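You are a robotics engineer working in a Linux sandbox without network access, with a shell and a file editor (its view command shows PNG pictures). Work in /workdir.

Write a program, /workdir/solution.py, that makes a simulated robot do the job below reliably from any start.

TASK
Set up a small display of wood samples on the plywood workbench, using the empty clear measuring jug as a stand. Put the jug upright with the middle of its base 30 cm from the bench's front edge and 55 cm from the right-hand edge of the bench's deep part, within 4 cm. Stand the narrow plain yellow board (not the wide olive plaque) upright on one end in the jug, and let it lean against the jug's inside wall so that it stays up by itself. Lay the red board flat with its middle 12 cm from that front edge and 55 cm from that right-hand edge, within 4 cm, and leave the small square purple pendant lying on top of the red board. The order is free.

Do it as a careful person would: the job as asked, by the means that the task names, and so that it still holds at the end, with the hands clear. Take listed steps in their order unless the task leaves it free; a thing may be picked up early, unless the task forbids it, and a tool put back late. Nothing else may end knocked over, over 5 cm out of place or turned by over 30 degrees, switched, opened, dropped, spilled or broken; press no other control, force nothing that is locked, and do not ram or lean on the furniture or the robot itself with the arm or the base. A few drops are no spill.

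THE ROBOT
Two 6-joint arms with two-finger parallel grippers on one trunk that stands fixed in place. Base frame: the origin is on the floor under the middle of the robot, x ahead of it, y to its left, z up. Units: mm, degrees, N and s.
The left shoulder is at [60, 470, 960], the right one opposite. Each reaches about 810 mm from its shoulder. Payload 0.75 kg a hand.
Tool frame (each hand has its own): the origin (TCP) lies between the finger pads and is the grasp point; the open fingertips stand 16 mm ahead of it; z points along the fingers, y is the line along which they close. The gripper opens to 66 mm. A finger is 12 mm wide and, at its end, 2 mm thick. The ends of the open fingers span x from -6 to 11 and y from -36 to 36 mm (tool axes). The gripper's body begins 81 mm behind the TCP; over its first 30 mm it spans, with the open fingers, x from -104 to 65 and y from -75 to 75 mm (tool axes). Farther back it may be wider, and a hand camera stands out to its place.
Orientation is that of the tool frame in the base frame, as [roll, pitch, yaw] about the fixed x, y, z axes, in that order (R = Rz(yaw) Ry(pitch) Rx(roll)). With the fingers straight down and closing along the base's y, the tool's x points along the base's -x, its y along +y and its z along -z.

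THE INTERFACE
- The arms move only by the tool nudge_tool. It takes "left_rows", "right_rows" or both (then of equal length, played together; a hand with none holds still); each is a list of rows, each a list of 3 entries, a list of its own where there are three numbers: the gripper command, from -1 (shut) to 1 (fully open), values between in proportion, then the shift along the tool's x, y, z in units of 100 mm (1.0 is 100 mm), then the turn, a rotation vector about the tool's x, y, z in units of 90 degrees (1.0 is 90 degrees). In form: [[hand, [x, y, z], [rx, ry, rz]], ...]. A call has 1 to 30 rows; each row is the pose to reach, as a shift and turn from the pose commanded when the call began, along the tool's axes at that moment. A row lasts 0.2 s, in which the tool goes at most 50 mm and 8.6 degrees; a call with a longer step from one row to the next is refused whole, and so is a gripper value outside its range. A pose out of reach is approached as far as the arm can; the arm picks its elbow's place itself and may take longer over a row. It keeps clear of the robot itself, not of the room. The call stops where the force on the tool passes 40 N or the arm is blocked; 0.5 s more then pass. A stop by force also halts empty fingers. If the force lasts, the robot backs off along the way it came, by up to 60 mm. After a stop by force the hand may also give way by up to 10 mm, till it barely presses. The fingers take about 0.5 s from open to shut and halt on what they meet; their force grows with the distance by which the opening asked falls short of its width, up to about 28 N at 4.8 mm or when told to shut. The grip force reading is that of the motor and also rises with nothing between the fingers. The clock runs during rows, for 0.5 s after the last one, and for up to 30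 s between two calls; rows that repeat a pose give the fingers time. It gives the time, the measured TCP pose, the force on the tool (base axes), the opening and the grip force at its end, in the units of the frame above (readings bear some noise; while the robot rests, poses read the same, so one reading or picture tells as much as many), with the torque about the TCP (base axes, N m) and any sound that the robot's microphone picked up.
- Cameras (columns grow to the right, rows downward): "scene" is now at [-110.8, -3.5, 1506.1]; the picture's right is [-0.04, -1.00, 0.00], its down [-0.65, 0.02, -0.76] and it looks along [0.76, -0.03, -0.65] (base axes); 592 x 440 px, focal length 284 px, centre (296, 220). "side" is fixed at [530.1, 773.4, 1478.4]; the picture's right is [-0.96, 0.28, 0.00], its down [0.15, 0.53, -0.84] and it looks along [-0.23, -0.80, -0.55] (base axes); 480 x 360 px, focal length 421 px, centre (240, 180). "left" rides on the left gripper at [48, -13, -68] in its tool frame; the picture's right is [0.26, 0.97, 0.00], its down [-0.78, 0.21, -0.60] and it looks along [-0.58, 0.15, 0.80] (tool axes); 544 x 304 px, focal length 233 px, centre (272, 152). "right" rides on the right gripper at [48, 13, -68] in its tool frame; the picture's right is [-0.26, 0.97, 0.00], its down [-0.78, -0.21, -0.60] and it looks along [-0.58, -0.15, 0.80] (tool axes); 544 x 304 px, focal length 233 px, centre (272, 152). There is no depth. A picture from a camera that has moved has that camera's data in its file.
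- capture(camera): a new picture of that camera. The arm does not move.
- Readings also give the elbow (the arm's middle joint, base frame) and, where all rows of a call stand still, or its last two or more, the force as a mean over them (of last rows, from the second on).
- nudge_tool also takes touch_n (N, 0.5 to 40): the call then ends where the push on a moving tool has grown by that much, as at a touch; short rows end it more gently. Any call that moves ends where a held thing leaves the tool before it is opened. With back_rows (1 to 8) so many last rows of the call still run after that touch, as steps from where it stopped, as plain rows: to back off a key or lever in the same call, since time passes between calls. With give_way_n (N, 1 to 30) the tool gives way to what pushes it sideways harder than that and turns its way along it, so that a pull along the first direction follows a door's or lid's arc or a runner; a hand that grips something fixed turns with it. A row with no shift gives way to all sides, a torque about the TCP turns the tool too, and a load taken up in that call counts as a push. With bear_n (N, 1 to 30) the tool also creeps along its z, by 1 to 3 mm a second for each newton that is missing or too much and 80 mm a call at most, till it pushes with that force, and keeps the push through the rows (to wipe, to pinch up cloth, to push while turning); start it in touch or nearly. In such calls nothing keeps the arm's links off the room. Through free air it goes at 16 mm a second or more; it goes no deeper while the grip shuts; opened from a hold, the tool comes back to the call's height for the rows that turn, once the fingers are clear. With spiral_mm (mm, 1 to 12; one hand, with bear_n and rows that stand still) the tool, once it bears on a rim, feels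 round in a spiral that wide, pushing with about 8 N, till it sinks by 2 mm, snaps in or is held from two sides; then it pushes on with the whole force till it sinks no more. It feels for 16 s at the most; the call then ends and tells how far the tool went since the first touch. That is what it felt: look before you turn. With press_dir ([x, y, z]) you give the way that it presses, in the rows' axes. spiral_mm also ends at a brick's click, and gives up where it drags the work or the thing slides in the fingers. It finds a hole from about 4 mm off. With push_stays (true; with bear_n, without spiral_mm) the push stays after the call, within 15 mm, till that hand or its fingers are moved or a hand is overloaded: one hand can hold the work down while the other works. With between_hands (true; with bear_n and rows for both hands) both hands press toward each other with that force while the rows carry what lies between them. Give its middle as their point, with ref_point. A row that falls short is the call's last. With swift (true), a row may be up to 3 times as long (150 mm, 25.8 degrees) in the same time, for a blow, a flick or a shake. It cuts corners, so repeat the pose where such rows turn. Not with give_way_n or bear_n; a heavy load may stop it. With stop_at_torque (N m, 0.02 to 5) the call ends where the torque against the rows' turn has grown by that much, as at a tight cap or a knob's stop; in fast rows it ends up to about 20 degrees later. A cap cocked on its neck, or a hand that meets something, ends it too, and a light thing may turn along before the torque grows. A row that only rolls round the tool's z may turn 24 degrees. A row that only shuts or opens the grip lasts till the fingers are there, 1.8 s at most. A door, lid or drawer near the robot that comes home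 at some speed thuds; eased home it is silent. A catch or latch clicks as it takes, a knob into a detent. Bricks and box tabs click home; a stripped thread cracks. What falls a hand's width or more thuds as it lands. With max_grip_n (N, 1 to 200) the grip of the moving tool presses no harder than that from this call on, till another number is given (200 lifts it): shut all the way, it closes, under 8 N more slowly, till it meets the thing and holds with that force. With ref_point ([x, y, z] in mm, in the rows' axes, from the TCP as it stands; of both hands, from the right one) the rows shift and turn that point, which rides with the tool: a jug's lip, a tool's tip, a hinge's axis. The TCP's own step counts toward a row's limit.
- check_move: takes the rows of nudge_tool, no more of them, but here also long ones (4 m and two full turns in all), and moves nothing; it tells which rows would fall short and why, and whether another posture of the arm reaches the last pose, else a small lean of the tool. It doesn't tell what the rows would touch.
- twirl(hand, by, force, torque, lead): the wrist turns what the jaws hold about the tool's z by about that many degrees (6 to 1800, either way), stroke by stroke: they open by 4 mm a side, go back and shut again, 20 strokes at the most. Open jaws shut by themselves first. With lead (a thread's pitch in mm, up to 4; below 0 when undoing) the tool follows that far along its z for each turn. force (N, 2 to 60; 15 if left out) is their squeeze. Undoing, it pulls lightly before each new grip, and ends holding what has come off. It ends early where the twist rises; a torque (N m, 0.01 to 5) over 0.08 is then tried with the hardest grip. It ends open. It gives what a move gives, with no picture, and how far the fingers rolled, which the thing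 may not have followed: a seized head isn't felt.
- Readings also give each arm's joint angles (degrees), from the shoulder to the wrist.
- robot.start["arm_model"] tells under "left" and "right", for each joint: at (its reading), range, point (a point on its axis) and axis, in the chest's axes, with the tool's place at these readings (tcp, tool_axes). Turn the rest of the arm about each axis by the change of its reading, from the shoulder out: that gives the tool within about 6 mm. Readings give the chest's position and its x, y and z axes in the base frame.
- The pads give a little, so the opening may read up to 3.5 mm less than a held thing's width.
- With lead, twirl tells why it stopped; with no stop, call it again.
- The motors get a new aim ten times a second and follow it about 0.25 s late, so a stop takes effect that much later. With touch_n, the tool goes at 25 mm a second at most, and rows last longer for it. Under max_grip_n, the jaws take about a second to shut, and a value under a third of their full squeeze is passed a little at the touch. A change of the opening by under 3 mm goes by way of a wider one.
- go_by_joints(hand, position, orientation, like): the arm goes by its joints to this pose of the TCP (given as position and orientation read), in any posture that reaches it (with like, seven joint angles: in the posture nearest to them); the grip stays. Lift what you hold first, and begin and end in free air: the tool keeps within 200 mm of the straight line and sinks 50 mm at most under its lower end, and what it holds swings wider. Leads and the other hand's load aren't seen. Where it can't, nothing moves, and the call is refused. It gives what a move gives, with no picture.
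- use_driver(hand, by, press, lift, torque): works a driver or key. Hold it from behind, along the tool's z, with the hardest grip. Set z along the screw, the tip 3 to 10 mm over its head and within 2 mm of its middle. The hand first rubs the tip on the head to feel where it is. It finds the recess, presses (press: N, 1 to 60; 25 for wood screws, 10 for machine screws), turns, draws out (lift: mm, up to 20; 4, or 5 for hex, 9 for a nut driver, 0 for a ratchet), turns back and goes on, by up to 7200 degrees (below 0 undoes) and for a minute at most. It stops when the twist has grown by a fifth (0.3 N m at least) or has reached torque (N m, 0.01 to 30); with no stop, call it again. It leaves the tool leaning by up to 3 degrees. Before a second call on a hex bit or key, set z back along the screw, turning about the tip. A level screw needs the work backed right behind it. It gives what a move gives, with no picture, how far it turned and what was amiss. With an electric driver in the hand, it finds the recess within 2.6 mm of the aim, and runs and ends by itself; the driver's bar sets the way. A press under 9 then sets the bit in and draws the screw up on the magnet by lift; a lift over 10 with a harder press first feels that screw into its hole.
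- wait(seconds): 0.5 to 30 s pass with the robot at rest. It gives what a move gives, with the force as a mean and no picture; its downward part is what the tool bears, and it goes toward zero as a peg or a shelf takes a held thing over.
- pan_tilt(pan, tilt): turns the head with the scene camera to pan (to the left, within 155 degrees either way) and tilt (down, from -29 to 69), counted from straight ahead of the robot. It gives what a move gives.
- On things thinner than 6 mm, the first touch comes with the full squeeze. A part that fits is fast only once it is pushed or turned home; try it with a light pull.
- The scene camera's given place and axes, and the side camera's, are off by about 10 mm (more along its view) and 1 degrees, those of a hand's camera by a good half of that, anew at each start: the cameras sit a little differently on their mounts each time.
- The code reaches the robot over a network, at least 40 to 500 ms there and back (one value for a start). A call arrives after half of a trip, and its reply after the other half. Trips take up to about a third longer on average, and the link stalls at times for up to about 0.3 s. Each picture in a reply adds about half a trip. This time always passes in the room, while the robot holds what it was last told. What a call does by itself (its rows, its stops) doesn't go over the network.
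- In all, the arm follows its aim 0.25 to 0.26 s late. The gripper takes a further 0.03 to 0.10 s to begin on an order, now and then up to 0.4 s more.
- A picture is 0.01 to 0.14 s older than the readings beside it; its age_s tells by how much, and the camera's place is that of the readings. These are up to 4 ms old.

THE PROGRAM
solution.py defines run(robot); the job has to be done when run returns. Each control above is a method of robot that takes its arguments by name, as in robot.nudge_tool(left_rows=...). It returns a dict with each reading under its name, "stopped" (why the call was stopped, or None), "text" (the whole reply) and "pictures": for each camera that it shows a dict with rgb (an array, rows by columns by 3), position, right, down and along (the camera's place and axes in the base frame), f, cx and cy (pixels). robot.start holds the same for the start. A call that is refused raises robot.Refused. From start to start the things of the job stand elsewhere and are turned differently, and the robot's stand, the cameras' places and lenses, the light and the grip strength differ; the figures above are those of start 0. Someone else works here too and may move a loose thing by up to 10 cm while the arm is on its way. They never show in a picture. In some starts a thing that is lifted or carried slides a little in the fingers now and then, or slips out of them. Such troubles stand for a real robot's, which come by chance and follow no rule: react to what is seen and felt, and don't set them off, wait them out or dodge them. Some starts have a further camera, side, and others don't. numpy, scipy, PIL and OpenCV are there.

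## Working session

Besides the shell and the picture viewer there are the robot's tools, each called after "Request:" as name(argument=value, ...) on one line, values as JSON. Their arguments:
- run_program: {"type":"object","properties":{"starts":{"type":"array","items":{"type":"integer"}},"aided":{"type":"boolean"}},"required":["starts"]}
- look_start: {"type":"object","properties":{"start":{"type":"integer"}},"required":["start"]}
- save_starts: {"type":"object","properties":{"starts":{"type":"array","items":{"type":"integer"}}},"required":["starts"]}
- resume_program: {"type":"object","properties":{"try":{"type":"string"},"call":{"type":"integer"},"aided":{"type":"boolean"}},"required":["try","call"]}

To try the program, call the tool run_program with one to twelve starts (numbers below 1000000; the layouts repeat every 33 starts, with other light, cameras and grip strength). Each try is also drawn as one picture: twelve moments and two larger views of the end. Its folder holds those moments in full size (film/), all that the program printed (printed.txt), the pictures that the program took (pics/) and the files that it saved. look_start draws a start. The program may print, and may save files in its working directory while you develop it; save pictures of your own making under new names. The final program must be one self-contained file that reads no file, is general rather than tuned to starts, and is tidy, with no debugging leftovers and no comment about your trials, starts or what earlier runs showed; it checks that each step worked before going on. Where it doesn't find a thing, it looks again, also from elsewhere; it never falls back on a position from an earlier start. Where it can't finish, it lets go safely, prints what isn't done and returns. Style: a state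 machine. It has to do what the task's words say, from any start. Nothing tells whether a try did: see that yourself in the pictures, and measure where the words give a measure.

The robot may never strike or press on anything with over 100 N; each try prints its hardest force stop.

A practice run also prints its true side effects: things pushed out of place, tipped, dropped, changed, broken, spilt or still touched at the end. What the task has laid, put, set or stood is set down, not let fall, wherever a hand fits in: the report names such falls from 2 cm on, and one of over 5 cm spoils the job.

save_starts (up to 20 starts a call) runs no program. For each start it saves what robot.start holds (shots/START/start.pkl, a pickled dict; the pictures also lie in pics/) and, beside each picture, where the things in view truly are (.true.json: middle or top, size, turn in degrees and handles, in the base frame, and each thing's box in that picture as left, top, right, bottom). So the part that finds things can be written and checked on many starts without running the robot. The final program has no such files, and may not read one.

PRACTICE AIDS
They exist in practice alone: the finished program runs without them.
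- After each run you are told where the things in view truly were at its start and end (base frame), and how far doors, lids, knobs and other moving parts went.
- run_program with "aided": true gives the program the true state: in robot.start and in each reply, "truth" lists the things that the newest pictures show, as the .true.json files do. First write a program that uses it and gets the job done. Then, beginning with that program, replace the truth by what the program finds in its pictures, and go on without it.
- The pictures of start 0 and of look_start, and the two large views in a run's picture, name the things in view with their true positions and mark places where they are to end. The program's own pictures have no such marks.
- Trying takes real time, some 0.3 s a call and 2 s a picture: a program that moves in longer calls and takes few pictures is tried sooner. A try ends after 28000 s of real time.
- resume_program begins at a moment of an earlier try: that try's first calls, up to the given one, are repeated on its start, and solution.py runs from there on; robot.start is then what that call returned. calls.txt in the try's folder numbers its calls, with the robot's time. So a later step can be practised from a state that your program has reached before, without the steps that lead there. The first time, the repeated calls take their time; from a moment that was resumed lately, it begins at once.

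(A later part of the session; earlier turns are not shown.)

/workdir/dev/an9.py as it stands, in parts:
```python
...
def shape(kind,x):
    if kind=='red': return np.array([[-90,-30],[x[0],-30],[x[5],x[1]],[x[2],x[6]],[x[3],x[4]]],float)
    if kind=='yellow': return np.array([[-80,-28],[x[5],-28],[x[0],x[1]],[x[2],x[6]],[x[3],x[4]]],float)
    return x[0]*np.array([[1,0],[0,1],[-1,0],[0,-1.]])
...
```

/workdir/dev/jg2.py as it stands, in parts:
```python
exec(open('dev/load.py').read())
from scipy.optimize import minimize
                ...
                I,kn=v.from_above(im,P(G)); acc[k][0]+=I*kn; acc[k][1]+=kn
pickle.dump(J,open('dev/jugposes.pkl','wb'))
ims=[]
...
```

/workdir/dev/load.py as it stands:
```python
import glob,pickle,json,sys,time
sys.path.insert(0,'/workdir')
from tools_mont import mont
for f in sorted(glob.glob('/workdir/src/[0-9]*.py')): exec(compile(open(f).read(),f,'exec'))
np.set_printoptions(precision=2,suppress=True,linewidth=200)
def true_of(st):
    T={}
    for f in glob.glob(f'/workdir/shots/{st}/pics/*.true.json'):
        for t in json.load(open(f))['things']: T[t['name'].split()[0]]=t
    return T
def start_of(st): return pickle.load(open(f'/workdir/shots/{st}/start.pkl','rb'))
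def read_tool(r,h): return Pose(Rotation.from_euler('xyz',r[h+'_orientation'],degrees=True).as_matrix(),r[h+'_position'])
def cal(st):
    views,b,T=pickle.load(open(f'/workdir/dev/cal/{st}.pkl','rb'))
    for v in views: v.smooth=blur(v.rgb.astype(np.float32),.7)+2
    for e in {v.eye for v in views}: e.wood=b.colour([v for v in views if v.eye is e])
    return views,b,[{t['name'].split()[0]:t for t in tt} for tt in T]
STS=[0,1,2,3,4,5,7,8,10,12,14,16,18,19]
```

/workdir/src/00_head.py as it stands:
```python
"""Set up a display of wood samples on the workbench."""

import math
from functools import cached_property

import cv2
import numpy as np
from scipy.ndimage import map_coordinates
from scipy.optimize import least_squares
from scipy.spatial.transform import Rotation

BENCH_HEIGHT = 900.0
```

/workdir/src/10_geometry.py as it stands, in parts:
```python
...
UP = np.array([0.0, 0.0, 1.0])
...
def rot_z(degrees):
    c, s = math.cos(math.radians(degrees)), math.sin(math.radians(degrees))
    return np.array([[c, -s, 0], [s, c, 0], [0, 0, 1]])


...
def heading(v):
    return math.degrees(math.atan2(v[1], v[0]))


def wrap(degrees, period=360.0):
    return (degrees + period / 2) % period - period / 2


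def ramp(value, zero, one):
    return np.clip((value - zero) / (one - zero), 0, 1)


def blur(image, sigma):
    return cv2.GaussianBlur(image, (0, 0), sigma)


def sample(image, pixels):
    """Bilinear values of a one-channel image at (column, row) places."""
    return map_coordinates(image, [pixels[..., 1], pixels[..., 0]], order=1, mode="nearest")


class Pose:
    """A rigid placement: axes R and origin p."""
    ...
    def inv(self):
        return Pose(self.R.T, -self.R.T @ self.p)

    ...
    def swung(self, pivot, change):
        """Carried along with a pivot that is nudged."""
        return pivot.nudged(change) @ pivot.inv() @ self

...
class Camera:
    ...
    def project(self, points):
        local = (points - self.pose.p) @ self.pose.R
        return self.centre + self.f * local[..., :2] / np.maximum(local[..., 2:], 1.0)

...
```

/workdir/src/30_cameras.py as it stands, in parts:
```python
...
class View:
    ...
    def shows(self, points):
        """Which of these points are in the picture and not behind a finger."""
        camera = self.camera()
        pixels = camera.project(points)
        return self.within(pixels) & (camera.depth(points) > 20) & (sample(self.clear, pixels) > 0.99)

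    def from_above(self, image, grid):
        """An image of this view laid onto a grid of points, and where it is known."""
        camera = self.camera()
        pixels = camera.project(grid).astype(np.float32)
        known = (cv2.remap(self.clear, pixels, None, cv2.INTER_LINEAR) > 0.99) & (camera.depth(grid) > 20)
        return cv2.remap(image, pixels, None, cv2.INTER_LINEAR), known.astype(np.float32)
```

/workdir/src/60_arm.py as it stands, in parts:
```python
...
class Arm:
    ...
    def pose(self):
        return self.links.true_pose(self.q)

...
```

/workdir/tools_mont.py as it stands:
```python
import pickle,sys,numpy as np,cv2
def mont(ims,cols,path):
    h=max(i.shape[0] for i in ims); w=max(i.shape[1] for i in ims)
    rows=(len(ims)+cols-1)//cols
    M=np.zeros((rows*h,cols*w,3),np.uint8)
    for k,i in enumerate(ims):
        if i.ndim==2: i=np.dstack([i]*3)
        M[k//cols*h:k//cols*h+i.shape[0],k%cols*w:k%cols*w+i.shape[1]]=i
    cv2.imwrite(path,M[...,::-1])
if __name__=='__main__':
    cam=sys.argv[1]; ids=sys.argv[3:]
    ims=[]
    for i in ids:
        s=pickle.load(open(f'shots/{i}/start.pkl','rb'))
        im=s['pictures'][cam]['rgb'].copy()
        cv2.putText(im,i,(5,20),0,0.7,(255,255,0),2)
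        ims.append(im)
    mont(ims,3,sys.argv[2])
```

View /workdir/v/a.png

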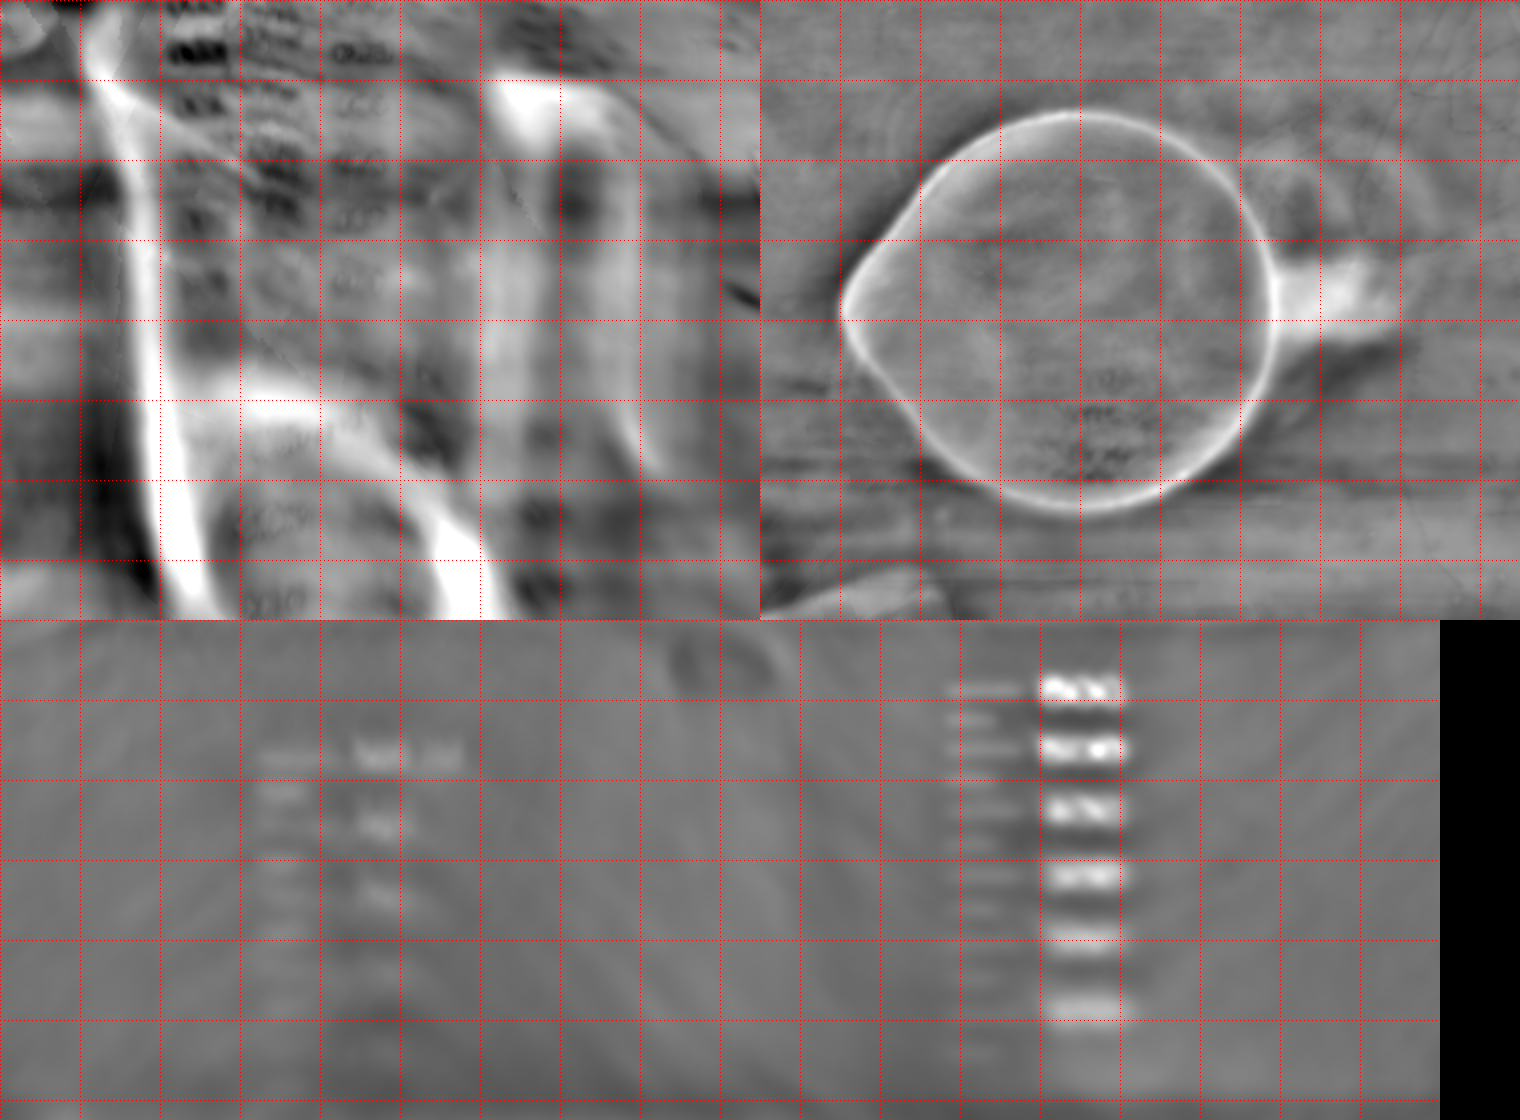

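```bash
cd /workdir; cat > src/55_jug.py <<'EOF'

# ---------------------------------------------------------------- the jug

def around(radius, azimuths, heights):
    """Points at these azimuths (degrees) and heights about the z axis."""
    radius, azimuths, heights = np.broadcast_arrays(radius, np.radians(azimuths), heights)
    return np.stack([radius * np.cos(azimuths), radius * np.sin(azimuths), heights], -1).reshape(-1, 3)


class Jug:
    """The clear jug. Its frame lies at the middle of its base, x toward the handle."""

    name = "jug"
    HEIGHT, FLOOR, FOOT = 125.0, 5.0, 31.5
    SLANT = 5.3                                                 # of the wall, degrees

    def __init__(self):
        ring, levels = np.arange(0, 360, 5.0), np.arange(5, 121, 8.0)[:, None]
        rim = around(self.radius(124) + self.spout(ring, 124), ring, 124.0)
        handle = np.array([[x, y, z] for y in (-7, 0, 7) for x, z in
                           [(54, 117), (60, 117), (66, 116), (72, 113), (76, 107)] + [(79, z) for z in range(100, 25, -7)]], float)
        wall = around(self.radius(levels) + self.spout(ring, levels), ring, levels)
        marks = np.vstack([around(self.radius(heights), azimuths, heights) for azimuths, heights in (
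            (np.arange(81, 101, 3.0), np.array([[27.5], [45], [61], [77.5], [93], [108]])),
            (np.arange(-91, -77, 3.0), np.array([[38.0], [56], [74], [91]])))])
        self.parts = [(around(self.FOOT, ring, 0.0), "dark line", 1.0), (rim, "grey line", 2.0), (wall, "grey patch", 4.0),
                      (handle, "grey patch", 1.0), (marks, "red line", 1.0)]
        self.skin = np.vstack([around(self.radius(0), ring[::3], 0.0), wall[::5], rim[::2], handle + [5, 0, 0]])
        self.pose = None

    @staticmethod
    def radius(height):
        """Of the middle of the wall."""
        return 37.8 + 0.093 * height

    @staticmethod
    def spout(azimuth, height):
        return 10 * ramp(np.abs(wrap(azimuth)), 140, 180) ** 1.8 * ramp(height, 95, 125)

    def distance(self, points):
        x, y, z = np.moveaxis(self.pose.inv()(points), -1, 0)
        out = np.hypot(x, y) - self.radius(z) - self.spout(np.degrees(np.arctan2(y, x)), z)
        wall = np.maximum(np.abs(out) - 1.2, z - self.HEIGHT)
        handle = np.maximum.reduce([np.abs(x - 69) - 20, np.abs(y) - 11, np.abs(z - 72) - 51])
        return np.minimum.reduce([wall, np.maximum(out, z - self.FLOOR), handle])

    @staticmethod
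    def traces(view, place):
        """Images of what a clear jug near this place leaves in a view; all that is not wood behind it is left out."""
        camera = view.camera()
        scale = camera.f / np.linalg.norm(place + 60 * UP - camera.pose.p)
        redder, bluer, brighter = view.tones
        grey = bluer - redder
        plain = view.clear * (np.abs(redder + bluer) < 0.16) * (grey > -0.25) * (grey < 0.42) * (brighter > -1.0)
        plain = cv2.morphologyEx(plain, cv2.MORPH_CLOSE, np.ones((3, 3)))

        def standing_out(image, size, least, most):
            sigma = max(least, size * scale)
            return np.clip(image - blur(image * plain, sigma) / (blur(plain, sigma) + 1e-3), -most, most) * plain

        return {"dark line": standing_out(grey - 0.5 * brighter, 4, 1.5, 0.15), "grey line": standing_out(grey, 3, 1.5, 0.05),
                "grey patch": standing_out(grey, 10, 3, 0.07), "red line": standing_out(redder, 4, 1.5, 0.08)}

    def evidence(self, camera, traces, pose):
        return sum(weight * sample(traces[kind], camera.project(pose(points))).mean() for points, kind, weight in self.parts)

    def foot_rings(self, view, bench, near):
        """The likeliest places of the dark ring under its base."""
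        cell, pad = 2.5, 20
        grid = bench.grid(cell, inset=0, depth=520, length=1250)
        redder, bluer, brighter = view.tones
        image, known = (np.pad(plan, pad) for plan in view.from_above(bluer - redder - 0.5 * brighter, grid))
        total, count = np.zeros((2, *grid.shape[:2]))
        for way in around(1.0, np.arange(0, 360, 7.5), 0.0):
            windows = [tuple(slice(k, k + n) for k, n in zip(np.round(radius * way[:2] / cell).astype(int) + pad, total.shape))
                       for radius in (23, self.FOOT, 44)]
            inner, ring, outer = (image[window] for window in windows)
            seen = known[windows[0]] * known[windows[1]] * known[windows[2]]
            total += seen * (np.clip(ring - inner, -0.1, 0.1) + np.clip(ring - outer, -0.1, 0.15))
            count += seen
        score = total / (count + 10) * (1 if near is None else np.linalg.norm((grid - near)[..., :2], axis=-1) < 150)
        peaks = np.argwhere((score == cv2.dilate(score, np.ones((9, 9)))) & (score > 0.02))
        return [grid[tuple(peak)] for peak in sorted(peaks, key=lambda peak: -score[tuple(peak)])[:10]]

    def fit(self, view, start, freedom, pivot=None):
        """The pose near start that the view bears out best, and the evidence for it."""
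        camera, traces, pivot = view.camera(), self.traces(view, start.p), pivot or Pose(p=start.p)

        def doubt(change):
            return 0.002 * change @ change - self.evidence(camera, traces, start.swung(pivot, change * freedom))

        best = minimize(doubt, np.zeros(6), method="Nelder-Mead",
                        options={"initial_simplex": np.vstack([np.zeros(6), 0.25 * np.eye(6)]), "xatol": 0.01, "maxfev": 600})
        return start.swung(pivot, best.x * freedom), -best.fun

    def find(self, view, bench, near=None):
        """Its likeliest pose standing on the bench (within 150 mm of near), and the evidence for it."""
        camera, tries = view.camera(), []
        for place in self.foot_rings(view, bench, near):
            traces = self.traces(view, place)
            poses = [Pose(rot_z(turn), place) for turn in range(0, 360, 8)]
            tries += [(self.evidence(camera, traces, pose), pose) for pose in poses]
        if not tries:
            return None, 0.0
        return self.fit(view, max(tries, key=lambda entry: entry[0])[1], LYING)
EOF
sed -i 's/from scipy.optimize import least_squares/from scipy.optimize import least_squares, minimize/' src/00_head.py
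cat > dev/jg3.py <<'EOF'
exec(open('dev/load.py').read())
J=Jug(); JP=pickle.load(open('dev/jugposes.pkl','rb'))
for st in STS[int(sys.argv[1])::2]:
    if st==4: continue
    V,b,T=cal(st); P=JP[st]
    for i,v in enumerate(V[:-1]):
        if v.shows(P(J.parts[0][0])).mean()<.6 or (v.eye.links and np.linalg.norm(v.camera().pose.p-P.p)>380): continue
        t=time.time(); p,e=J.find(v,b); t=time.time()-t; cam=v.camera(); tr=J.traces(v,P.p)
        parts=np.array([w*sample(tr[k],cam.project(p(q))).mean() for q,k,w in J.parts])
        false=max([0]+[J.evidence(cam,T_,Pose(rot_z(a),c)) for c in J.foot_rings(v,b,None) if np.linalg.norm(c-P.p)>15 for T_ in [J.traces(v,c)] for a in range(0,360,8)])
        fy=max(J.evidence(cam,tr,p@Pose(rot_z(a))) for a in range(30,331,5))
        print(st,i,(p.p-P.p)[:2].round(1),round(wrap(heading(p.R[:,0])+90)),'ev %.3f false %.3f falseyaw %.3f'%(e,false,fy),(parts*1000).round(),round(t,1),flush=True)
EOF
export OMP_NUM_THREADS=1; python dev/jg3.py 0 > /tmp/c0 2>&1 & python dev/jg3.py 1 > /tmp/c1 2>&1; wait; cat /tmp/c0 /tmp/c1
```

```text
0 0 [-0.4 -0.1] 0 ev 0.129 false 0.070 falseyaw 0.097 [28.  5. 51. 13. 31.] 0.9
0 2 [-0.1  0.3] -175 ev 0.285 false 0.103 falseyaw 0.251 [121.   8. 106.  52.  -2.] 0.8
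0 4 [-0.  -0.2] 122 ev 0.115 false 0.061 falseyaw 0.115 [75.  8. 27.  5. -0.] 0.7
0 5 [-0.1  0.1] 2 ev 0.266 false 0.079 falseyaw 0.215 [126.  11.  69.  12.  48.] 0.8
2 0 [ 0.3 -0.9] 0 ev 0.090 false 0.085 falseyaw 0.071 [26. -1. 38. 12. 14.] 0.8
2 2 [-0.1  0.2] 0 ev 0.161 false 0.103 falseyaw 0.126 [106.  19.   3.  34.  -1.] 0.8
2 4 [ 0.2 -0. ] 0 ev 0.206 false 0.068 falseyaw 0.182 [79. 22. 80. 12. 13.] 0.8
2 5 [-0.1  0.2] -1 ev 0.212 false 0.045 falseyaw 0.155 [67. 15. 72. 26. 32.] 0.8
2 7 [ 0.5 -0.1] 1 ev 0.173 false 0.036 falseyaw 0.123 [54. 20. 55. 29. 17.] 0.9
2 11 [-0.2  0.4] 106 ev 0.146 false 0.097 falseyaw 0.151 [62. 22. 52.  9.  1.] 0.9
7 0 [-0.2  0.1] 0 ev 0.087 false 0.066 falseyaw 0.071 [28.  4. 29. 12. 14.] 0.8
7 2 [-0.3  0.3] 1 ev 0.218 false 0.085 falseyaw 0.210 [110.   9.  85.  18.  -4.] 0.8
7 4 [-0.1 -0.2] 130 ev 0.101 false 0.055 falseyaw 0.097 [54.  8. 28. 10.  0.] 0.8
7 5 [-0.1  0.1] 2 ev 0.225 false 0.037 falseyaw 0.184 [109.  12.  58.   7.  39.] 0.8
7 7 [0.4 0.1] -1 ev 0.194 false 0.031 falseyaw 0.157 [98. 20. 32. 24. 20.] 1.0
10 0 [-0.5 -0.2] 0 ev 0.150 false 0.071 falseyaw 0.112 [37.  1. 68. 15. 29.] 0.8
10 1 [-0.  0.] 1 ev 0.217 false 0.080 falseyaw 0.163 [74. 18. 72. 27. 25.] 0.9
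10 2 [-0.1 -0. ] 0 ev 0.201 false 0.059 falseyaw 0.178 [100.  20.  62.  27.  -8.] 0.9
10 3 [ 0. -0.] 0 ev 0.223 false 0.074 falseyaw 0.204 [100.  17.  86.  19.   1.] 0.9
10 5 [0.1 0. ] 3 ev 0.205 false 0.064 falseyaw 0.156 [75. 12. 62. 19. 36.] 0.8
10 6 [ 0.6 -0. ] 0 ev 0.226 false 0.086 falseyaw 0.188 [127.  25.  36.  22.  16.] 0.8
10 8 [0.1 0.1] 1 ev 0.199 false 0.059 falseyaw 0.184 [113.  16.  47.  28.  -4.] 0.8
10 14 [0.1 0.2] 0 ev 0.187 false 0.066 falseyaw 0.159 [68. 11. 78. 22.  8.] 0.9
14 0 [-1.  -0.6] -1 ev 0.111 false 0.082 falseyaw 0.095 [36.  1. 48. 12. 15.] 1.0
14 1 [-0.2  0.1] 2 ev 0.193 false 0.076 falseyaw 0.153 [87. 10. 55. 13. 29.] 0.8
14 2 [0.2 0.1] 0 ev 0.231 false 0.074 falseyaw 0.195 [117.  18.  66.  34.  -3.] 0.8
14 3 [-0.2 -0.1] -1 ev 0.177 false 0.048 falseyaw 0.153 [70. 10. 64. 22. 11.] 0.7
14 5 [-0.1 -0.1] 3 ev 0.173 false 0.044 falseyaw 0.143 [83.  3. 49.  5. 33.] 0.9
14 6 [ 83.6 352.4] -117 ev 0.249 false 0.244 falseyaw 0.309 [ 40.  61. 163.  70. -15.] 0.8
14 8 [0.1 0.1] -1 ev 0.229 false 0.065 falseyaw 0.204 [142.  16.  42.  32.  -2.] 0.8
14 14 [-0.3  0. ] 0 ev 0.166 false 0.074 falseyaw 0.145 [71.  8. 65. 18.  4.] 0.8
18 0 [ 0.6 -0.3] -1 ev 0.096 false 0.073 falseyaw 0.077 [33.  3. 33. 11. 17.] 1.0
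18 1 [0.3 0. ] 3 ev 0.141 false 0.082 falseyaw 0.123 [77. 11. 34.  3. 16.] 0.8
18 2 [0.1 0. ] -3 ev 0.152 false 0.054 falseyaw 0.141 [79. 17. 43. 16. -3.] 0.9
18 3 [-0.  -0.3] 0 ev 0.189 false 0.067 falseyaw 0.174 [97. 15. 57. 18.  4.] 0.8
18 5 [-0.2  0. ] 4 ev 0.130 false 0.036 falseyaw 0.110 [75.  2. 28.  4. 21.] 0.9
18 6 [0.2 0.1] 0 ev 0.178 false 0.097 falseyaw 0.142 [122.  22.  -2.  25.  11.] 0.9
18 14 [-0.   0.2] 0 ev 0.191 false 0.044 falseyaw 0.166 [90. 12. 61. 18. 10.] 0.8
1 0 [ 0.3 -0.5] -2 ev 0.084 false 0.080 falseyaw 0.072 [25.  0. 35. 12. 13.] 0.9
1 4 [0.1 0.2] -1 ev 0.214 false 0.076 falseyaw 0.191 [80. 24. 84. 15. 11.] 0.7
1 5 [-0.3  0.1] 0 ev 0.192 false 0.049 falseyaw 0.160 [70.  8. 70. 18. 26.] 0.7
1 11 [0.2 0.4] -2 ev 0.213 false 0.165 falseyaw 0.199 [84. 26. 95.  6.  3.] 0.8
3 0 [-0.4 -0.3] -1 ev 0.116 false 0.068 falseyaw 0.087 [28.  3. 53. 15. 18.] 0.8
3 1 [-0.1 -0.1] 1 ev 0.232 false 0.067 falseyaw 0.183 [88. 18. 72.  8. 45.] 0.7
3 3 [0.2 0.1] 0 ev 0.253 false 0.034 falseyaw 0.218 [125.  10.  78.  20.  21.] 0.9
3 4 [-0.3 -0.2] -3 ev 0.218 false 0.041 falseyaw 0.192 [103.  20.  64. -11.  41.] 0.8
3 5 [-0.1  0.1] 1 ev 0.253 false 0.041 falseyaw 0.190 [100.  13.  70.  21.  48.] 0.9
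3 6 [0.2 0.2] -1 ev 0.316 false 0.061 falseyaw 0.239 [132.  20.  90.  34.  40.] 0.9
3 11 [0.3 0.3] -2 ev 0.290 false 0.063 falseyaw 0.222 [110.  20.  89.  42.  29.] 0.8
5 0 [-0.3 -0.6] 0 ev 0.131 false 0.064 falseyaw 0.103 [30.  2. 63. 16. 20.] 0.8
5 1 [-0.   0.1] 0 ev 0.214 false 0.071 falseyaw 0.164 [81. 15. 69. 23. 27.] 0.8
5 2 [-0.1  0.1] 0 ev 0.197 false 0.055 falseyaw 0.179 [105.  18.  60.  22.  -7.] 0.9
5 3 [ 0.  -0.2] 0 ev 0.222 false 0.063 falseyaw 0.198 [105.  15.  77.  21.   4.] 0.8
5 5 [ 0.  -0.1] 3 ev 0.185 false 0.068 falseyaw 0.148 [80.  7. 56.  9. 34.] 0.8
5 6 [ 0.3 -0.1] 0 ev 0.229 false 0.083 falseyaw 0.193 [134.  24.  37.  21.  13.] 0.8
5 8 [0.  0.2] -1 ev 0.203 false 0.054 falseyaw 0.191 [116.  16.  48.  27.  -4.] 0.9
5 14 [-0.3  0. ] 2 ev 0.157 false 0.024 falseyaw 0.139 [49.  6. 82. 20. -1.] 0.6
8 0 [-0.3 -1.1] -1 ev 0.079 false 0.069 falseyaw 0.066 [22.  3. 28. 10. 17.] 0.7
8 4 [-0.2  0. ] -1 ev 0.216 false 0.042 falseyaw 0.183 [99. 16. 63. 12. 24.] 0.8
8 5 [-0.2  0.2] 1 ev 0.143 false 0.038 falseyaw 0.125 [66.  5. 47. 14. 11.] 0.7
8 7 [0.3 0.1] 0 ev 0.184 false 0.037 falseyaw 0.148 [81. 19. 49. 18. 17.] 0.8
8 11 [0.3 0.1] 0 ev 0.201 false 0.074 falseyaw 0.164 [63. 19. 87. 20. 12.] 0.7
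12 0 [-0.6 -0. ] -1 ev 0.165 false 0.065 falseyaw 0.117 [34.  4. 77. 24. 27.] 0.8
12 1 [ 0.  -0.1] 1 ev 0.244 false 0.073 falseyaw 0.188 [92. 17. 81. 25. 29.] 0.7
12 3 [-0.   0.1] 0 ev 0.225 false 0.054 falseyaw 0.206 [120.   8.  74.  22.   0.] 0.7
12 5 [-0.2 -0.1] 3 ev 0.246 false 0.070 falseyaw 0.184 [92. 15. 73. 21. 45.] 0.4
12 6 [0.4 0.2] 1 ev 0.251 false 0.105 falseyaw 0.197 [144.  21.  35.  34.  17.] 0.5
12 14 [0.  0.1] 0 ev 0.171 false 0.039 falseyaw 0.144 [63.  8. 70. 23.  8.] 0.5
12 16 [0.3 0.3] -3 ev 0.160 false 0.050 falseyaw 0.151 [42. 24. 75. 29. -9.] 0.8
16 0 [223.9 127.7] -111 ev 0.093 false 0.092 falseyaw 0.075 [20.  1. 41. 29.  2.] 0.8
16 1 [0.  0.3] 0 ev 0.176 false 0.088 falseyaw 0.130 [60. 20. 48. 15. 33.] 0.8
16 4 [-0.2  0.1] 0 ev 0.217 false 0.049 falseyaw 0.179 [105.  16.  55.  15.  27.] 0.7
16 5 [0.1 0. ] -5 ev 0.165 false 0.044 falseyaw 0.141 [80.  7. 43. 14. 20.] 0.8
16 7 [0.  0.2] 3 ev 0.159 false 0.042 falseyaw 0.116 [68. 11. 35. 21. 24.] 0.9
16 11 [0.2 0.3] 0 ev 0.233 false 0.124 falseyaw 0.195 [95. 22. 82. 16. 19.] 0.8
19 0 [-0.1 -0.2] -1 ev 0.110 false 0.055 falseyaw 0.093 [26.  6. 45. 16. 18.] 0.9
19 2 [0.  0.2] 0 ev 0.118 false 0.029 falseyaw 0.092 [71. 16.  7. 25. -2.] 0.8
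19 4 [0.1 0.3] 1 ev 0.208 false 0.063 falseyaw 0.184 [82. 26. 78.  8. 14.] 0.8
19 5 [-0.2  0.2] 1 ev 0.173 false 0.037 falseyaw 0.135 [66.  9. 59. 15. 25.] 0.7
19 7 [0.3 0.1] 0 ev 0.156 false 0.053 falseyaw 0.115 [57. 11. 54. 22. 13.] 0.8
19 11 [214.3 125.9] 178 ev 0.183 false 0.173 falseyaw 0.246 [ 36.   7. 164.  64. -11.] 0.8
```

```bash
cd /workdir; python - <<'EOF'
s=open('src/55_jug.py').read()
s=s.replace('''        plain = cv2.morphologyEx(plain, cv2.MORPH_CLOSE, np.ones((3, 3)))
''','''        plain = cv2.erode(cv2.morphologyEx(plain, cv2.MORPH_CLOSE, np.ones((5, 5))), np.ones((5, 5)))
''')
s=s.replace("grid = bench.grid(cell, inset=0, depth=520, length=1250)","grid = bench.grid(cell, inset=0, depth=450, length=1250)")
s=s.replace('''            total += seen * (np.clip(ring - inner, -0.1, 0.1) + np.clip(ring - outer, -0.1, 0.15))
''','''            total += seen * (np.clip(ring - inner, -0.1, 0.1) + np.clip(ring - outer, -0.1, 0.15)) * (inner < 0.55)
''')
open('src/55_jug.py','w').write(s)
EOF
sed -i 's/if v.shows(P(J.parts\[0\]\[0\])).mean()<.6/if v.shows(P(J.parts[0][0])).mean()<.6 or i in(1,3,7,8,14)/' dev/jg3.py
export OMP_NUM_THREADS=1; python dev/jg3.py 0 > /tmp/c0 2>&1 & python dev/jg3.py 1 > /tmp/c1 2>&1; wait; cat /tmp/c0 /tmp/c1 | sort -k2,2n -k1,1n | awk '$2==0 || $2==6|| $2==11|| $2==2'
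```

```text
0 0 [-0.3  0. ] 0 ev 0.131 false 0.060 falseyaw 0.101 [28.  7. 52. 13. 31.] 0.9
1 0 [ 0.3 -0.5] -2 ev 0.084 false 0.064 falseyaw 0.075 [25.  0. 35. 12. 13.] 0.9
2 0 [ 0.3 -0.9] 0 ev 0.090 false 0.055 falseyaw 0.074 [26. -1. 38. 12. 14.] 0.9
3 0 [-0.4 -0.3] -1 ev 0.116 false 0.062 falseyaw 0.087 [28.  3. 53. 15. 18.] 0.9
5 0 [-0.3 -0.6] 0 ev 0.131 false 0.051 falseyaw 0.103 [30.  2. 63. 16. 20.] 0.8
7 0 [-0.2  0.1] 0 ev 0.087 false 0.049 falseyaw 0.075 [28.  4. 29. 12. 14.] 0.8
8 0 [-0.3 -1.1] -1 ev 0.079 false 0.038 falseyaw 0.069 [22.  3. 28. 10. 17.] 0.8
10 0 [-0.5 -0.2] 0 ev 0.150 false 0.057 falseyaw 0.112 [37.  1. 68. 15. 29.] 0.8
12 0 [-0.6 -0. ] -1 ev 0.165 false 0.059 falseyaw 0.117 [34.  4. 77. 24. 27.] 0.6
14 0 [-1.  -0.6] -1 ev 0.111 false 0.060 falseyaw 0.095 [36.  1. 48. 12. 15.] 0.9
16 0 [ 0.3 -0.9] -1 ev 0.065 false 0.050 falseyaw 0.058 [21.  0. 20.  9. 15.] 0.6
18 0 [ 0.6 -0.3] -1 ev 0.096 false 0.040 falseyaw 0.077 [33.  3. 33. 11. 17.] 0.9
19 0 [-0.1 -0.2] -1 ev 0.111 false 0.050 falseyaw 0.095 [26.  6. 45. 16. 18.] 0.5
0 2 [-0.1  0.3] -175 ev 0.285 false 0.106 falseyaw 0.251 [121.   8. 106.  52.  -2.] 0.8
2 2 [-0.1  0.2] 0 ev 0.144 false 0.092 falseyaw 0.110 [91. 18.  3. 33. -1.] 0.9
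5 2 [-0.1  0.1] 0 ev 0.189 false 0.056 falseyaw 0.172 [101.  18.  56.  22.  -7.] 0.9
7 2 [-0.3  0.3] 1 ev 0.217 false 0.038 falseyaw 0.208 [110.   9.  84.  18.  -4.] 0.8
10 2 [-0.1  0. ] 0 ev 0.195 false 0.059 falseyaw 0.172 [97. 20. 59. 27. -8.] 0.8
14 2 [0.2 0.1] 0 ev 0.221 false 0.068 falseyaw 0.185 [110.  18.  63.  33.  -3.] 0.9
18 2 [ 0.1 -0. ] -1 ev 0.147 false 0.051 falseyaw 0.135 [76. 18. 41. 15. -3.] 0.8
19 2 [0.  0.2] 0 ev 0.113 false 0.029 falseyaw 0.087 [66. 16.  7. 25. -2.] 0.5
3 6 [0.2 0.2] -1 ev 0.311 false 0.047 falseyaw 0.236 [132.  19.  87.  34.  39.] 0.9
5 6 [ 0.3 -0.1] 0 ev 0.229 false 0.083 falseyaw 0.193 [134.  24.  36.  21.  13.] 0.9
10 6 [ 0.6 -0. ] 0 ev 0.226 false 0.086 falseyaw 0.188 [127.  25.  36.  22.  16.] 0.8
12 6 [0.4 0.2] 1 ev 0.251 false 0.042 falseyaw 0.197 [144.  21.  35.  34.  17.] 0.5
14 6 [ 38.8 410.3] -78 ev 0.446 false 0.319 falseyaw 0.541 [150. 100. 280.  70. -59.] 1.3
18 6 [0.2 0.1] 0 ev 0.178 false 0.047 falseyaw 0.142 [122.  22.  -2.  25.  11.] 0.9
1 11 [0.2 0.5] -2 ev 0.210 false 0.109 falseyaw 0.197 [83. 26. 92.  6.  2.] 0.8
2 11 [-0.2  0.4] 102 ev 0.135 false 0.027 falseyaw 0.144 [60. 23. 47.  5.  1.] 0.8
3 11 [0.3 0.3] -2 ev 0.283 false 0.044 falseyaw 0.214 [107.  20.  85.  42.  29.] 0.9
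8 11 [0.3 0.1] 0 ev 0.201 false 0.061 falseyaw 0.164 [63. 19. 87. 20. 12.] 0.5
16 11 [0.2 0.3] 0 ev 0.230 false 0.117 falseyaw 0.193 [94. 22. 80. 14. 19.] 0.5
19 11 [0.2 0.4] 0 ev 0.185 false 0.122 falseyaw 0.168 [73. 27. 75.  5.  6.] 0.5
```

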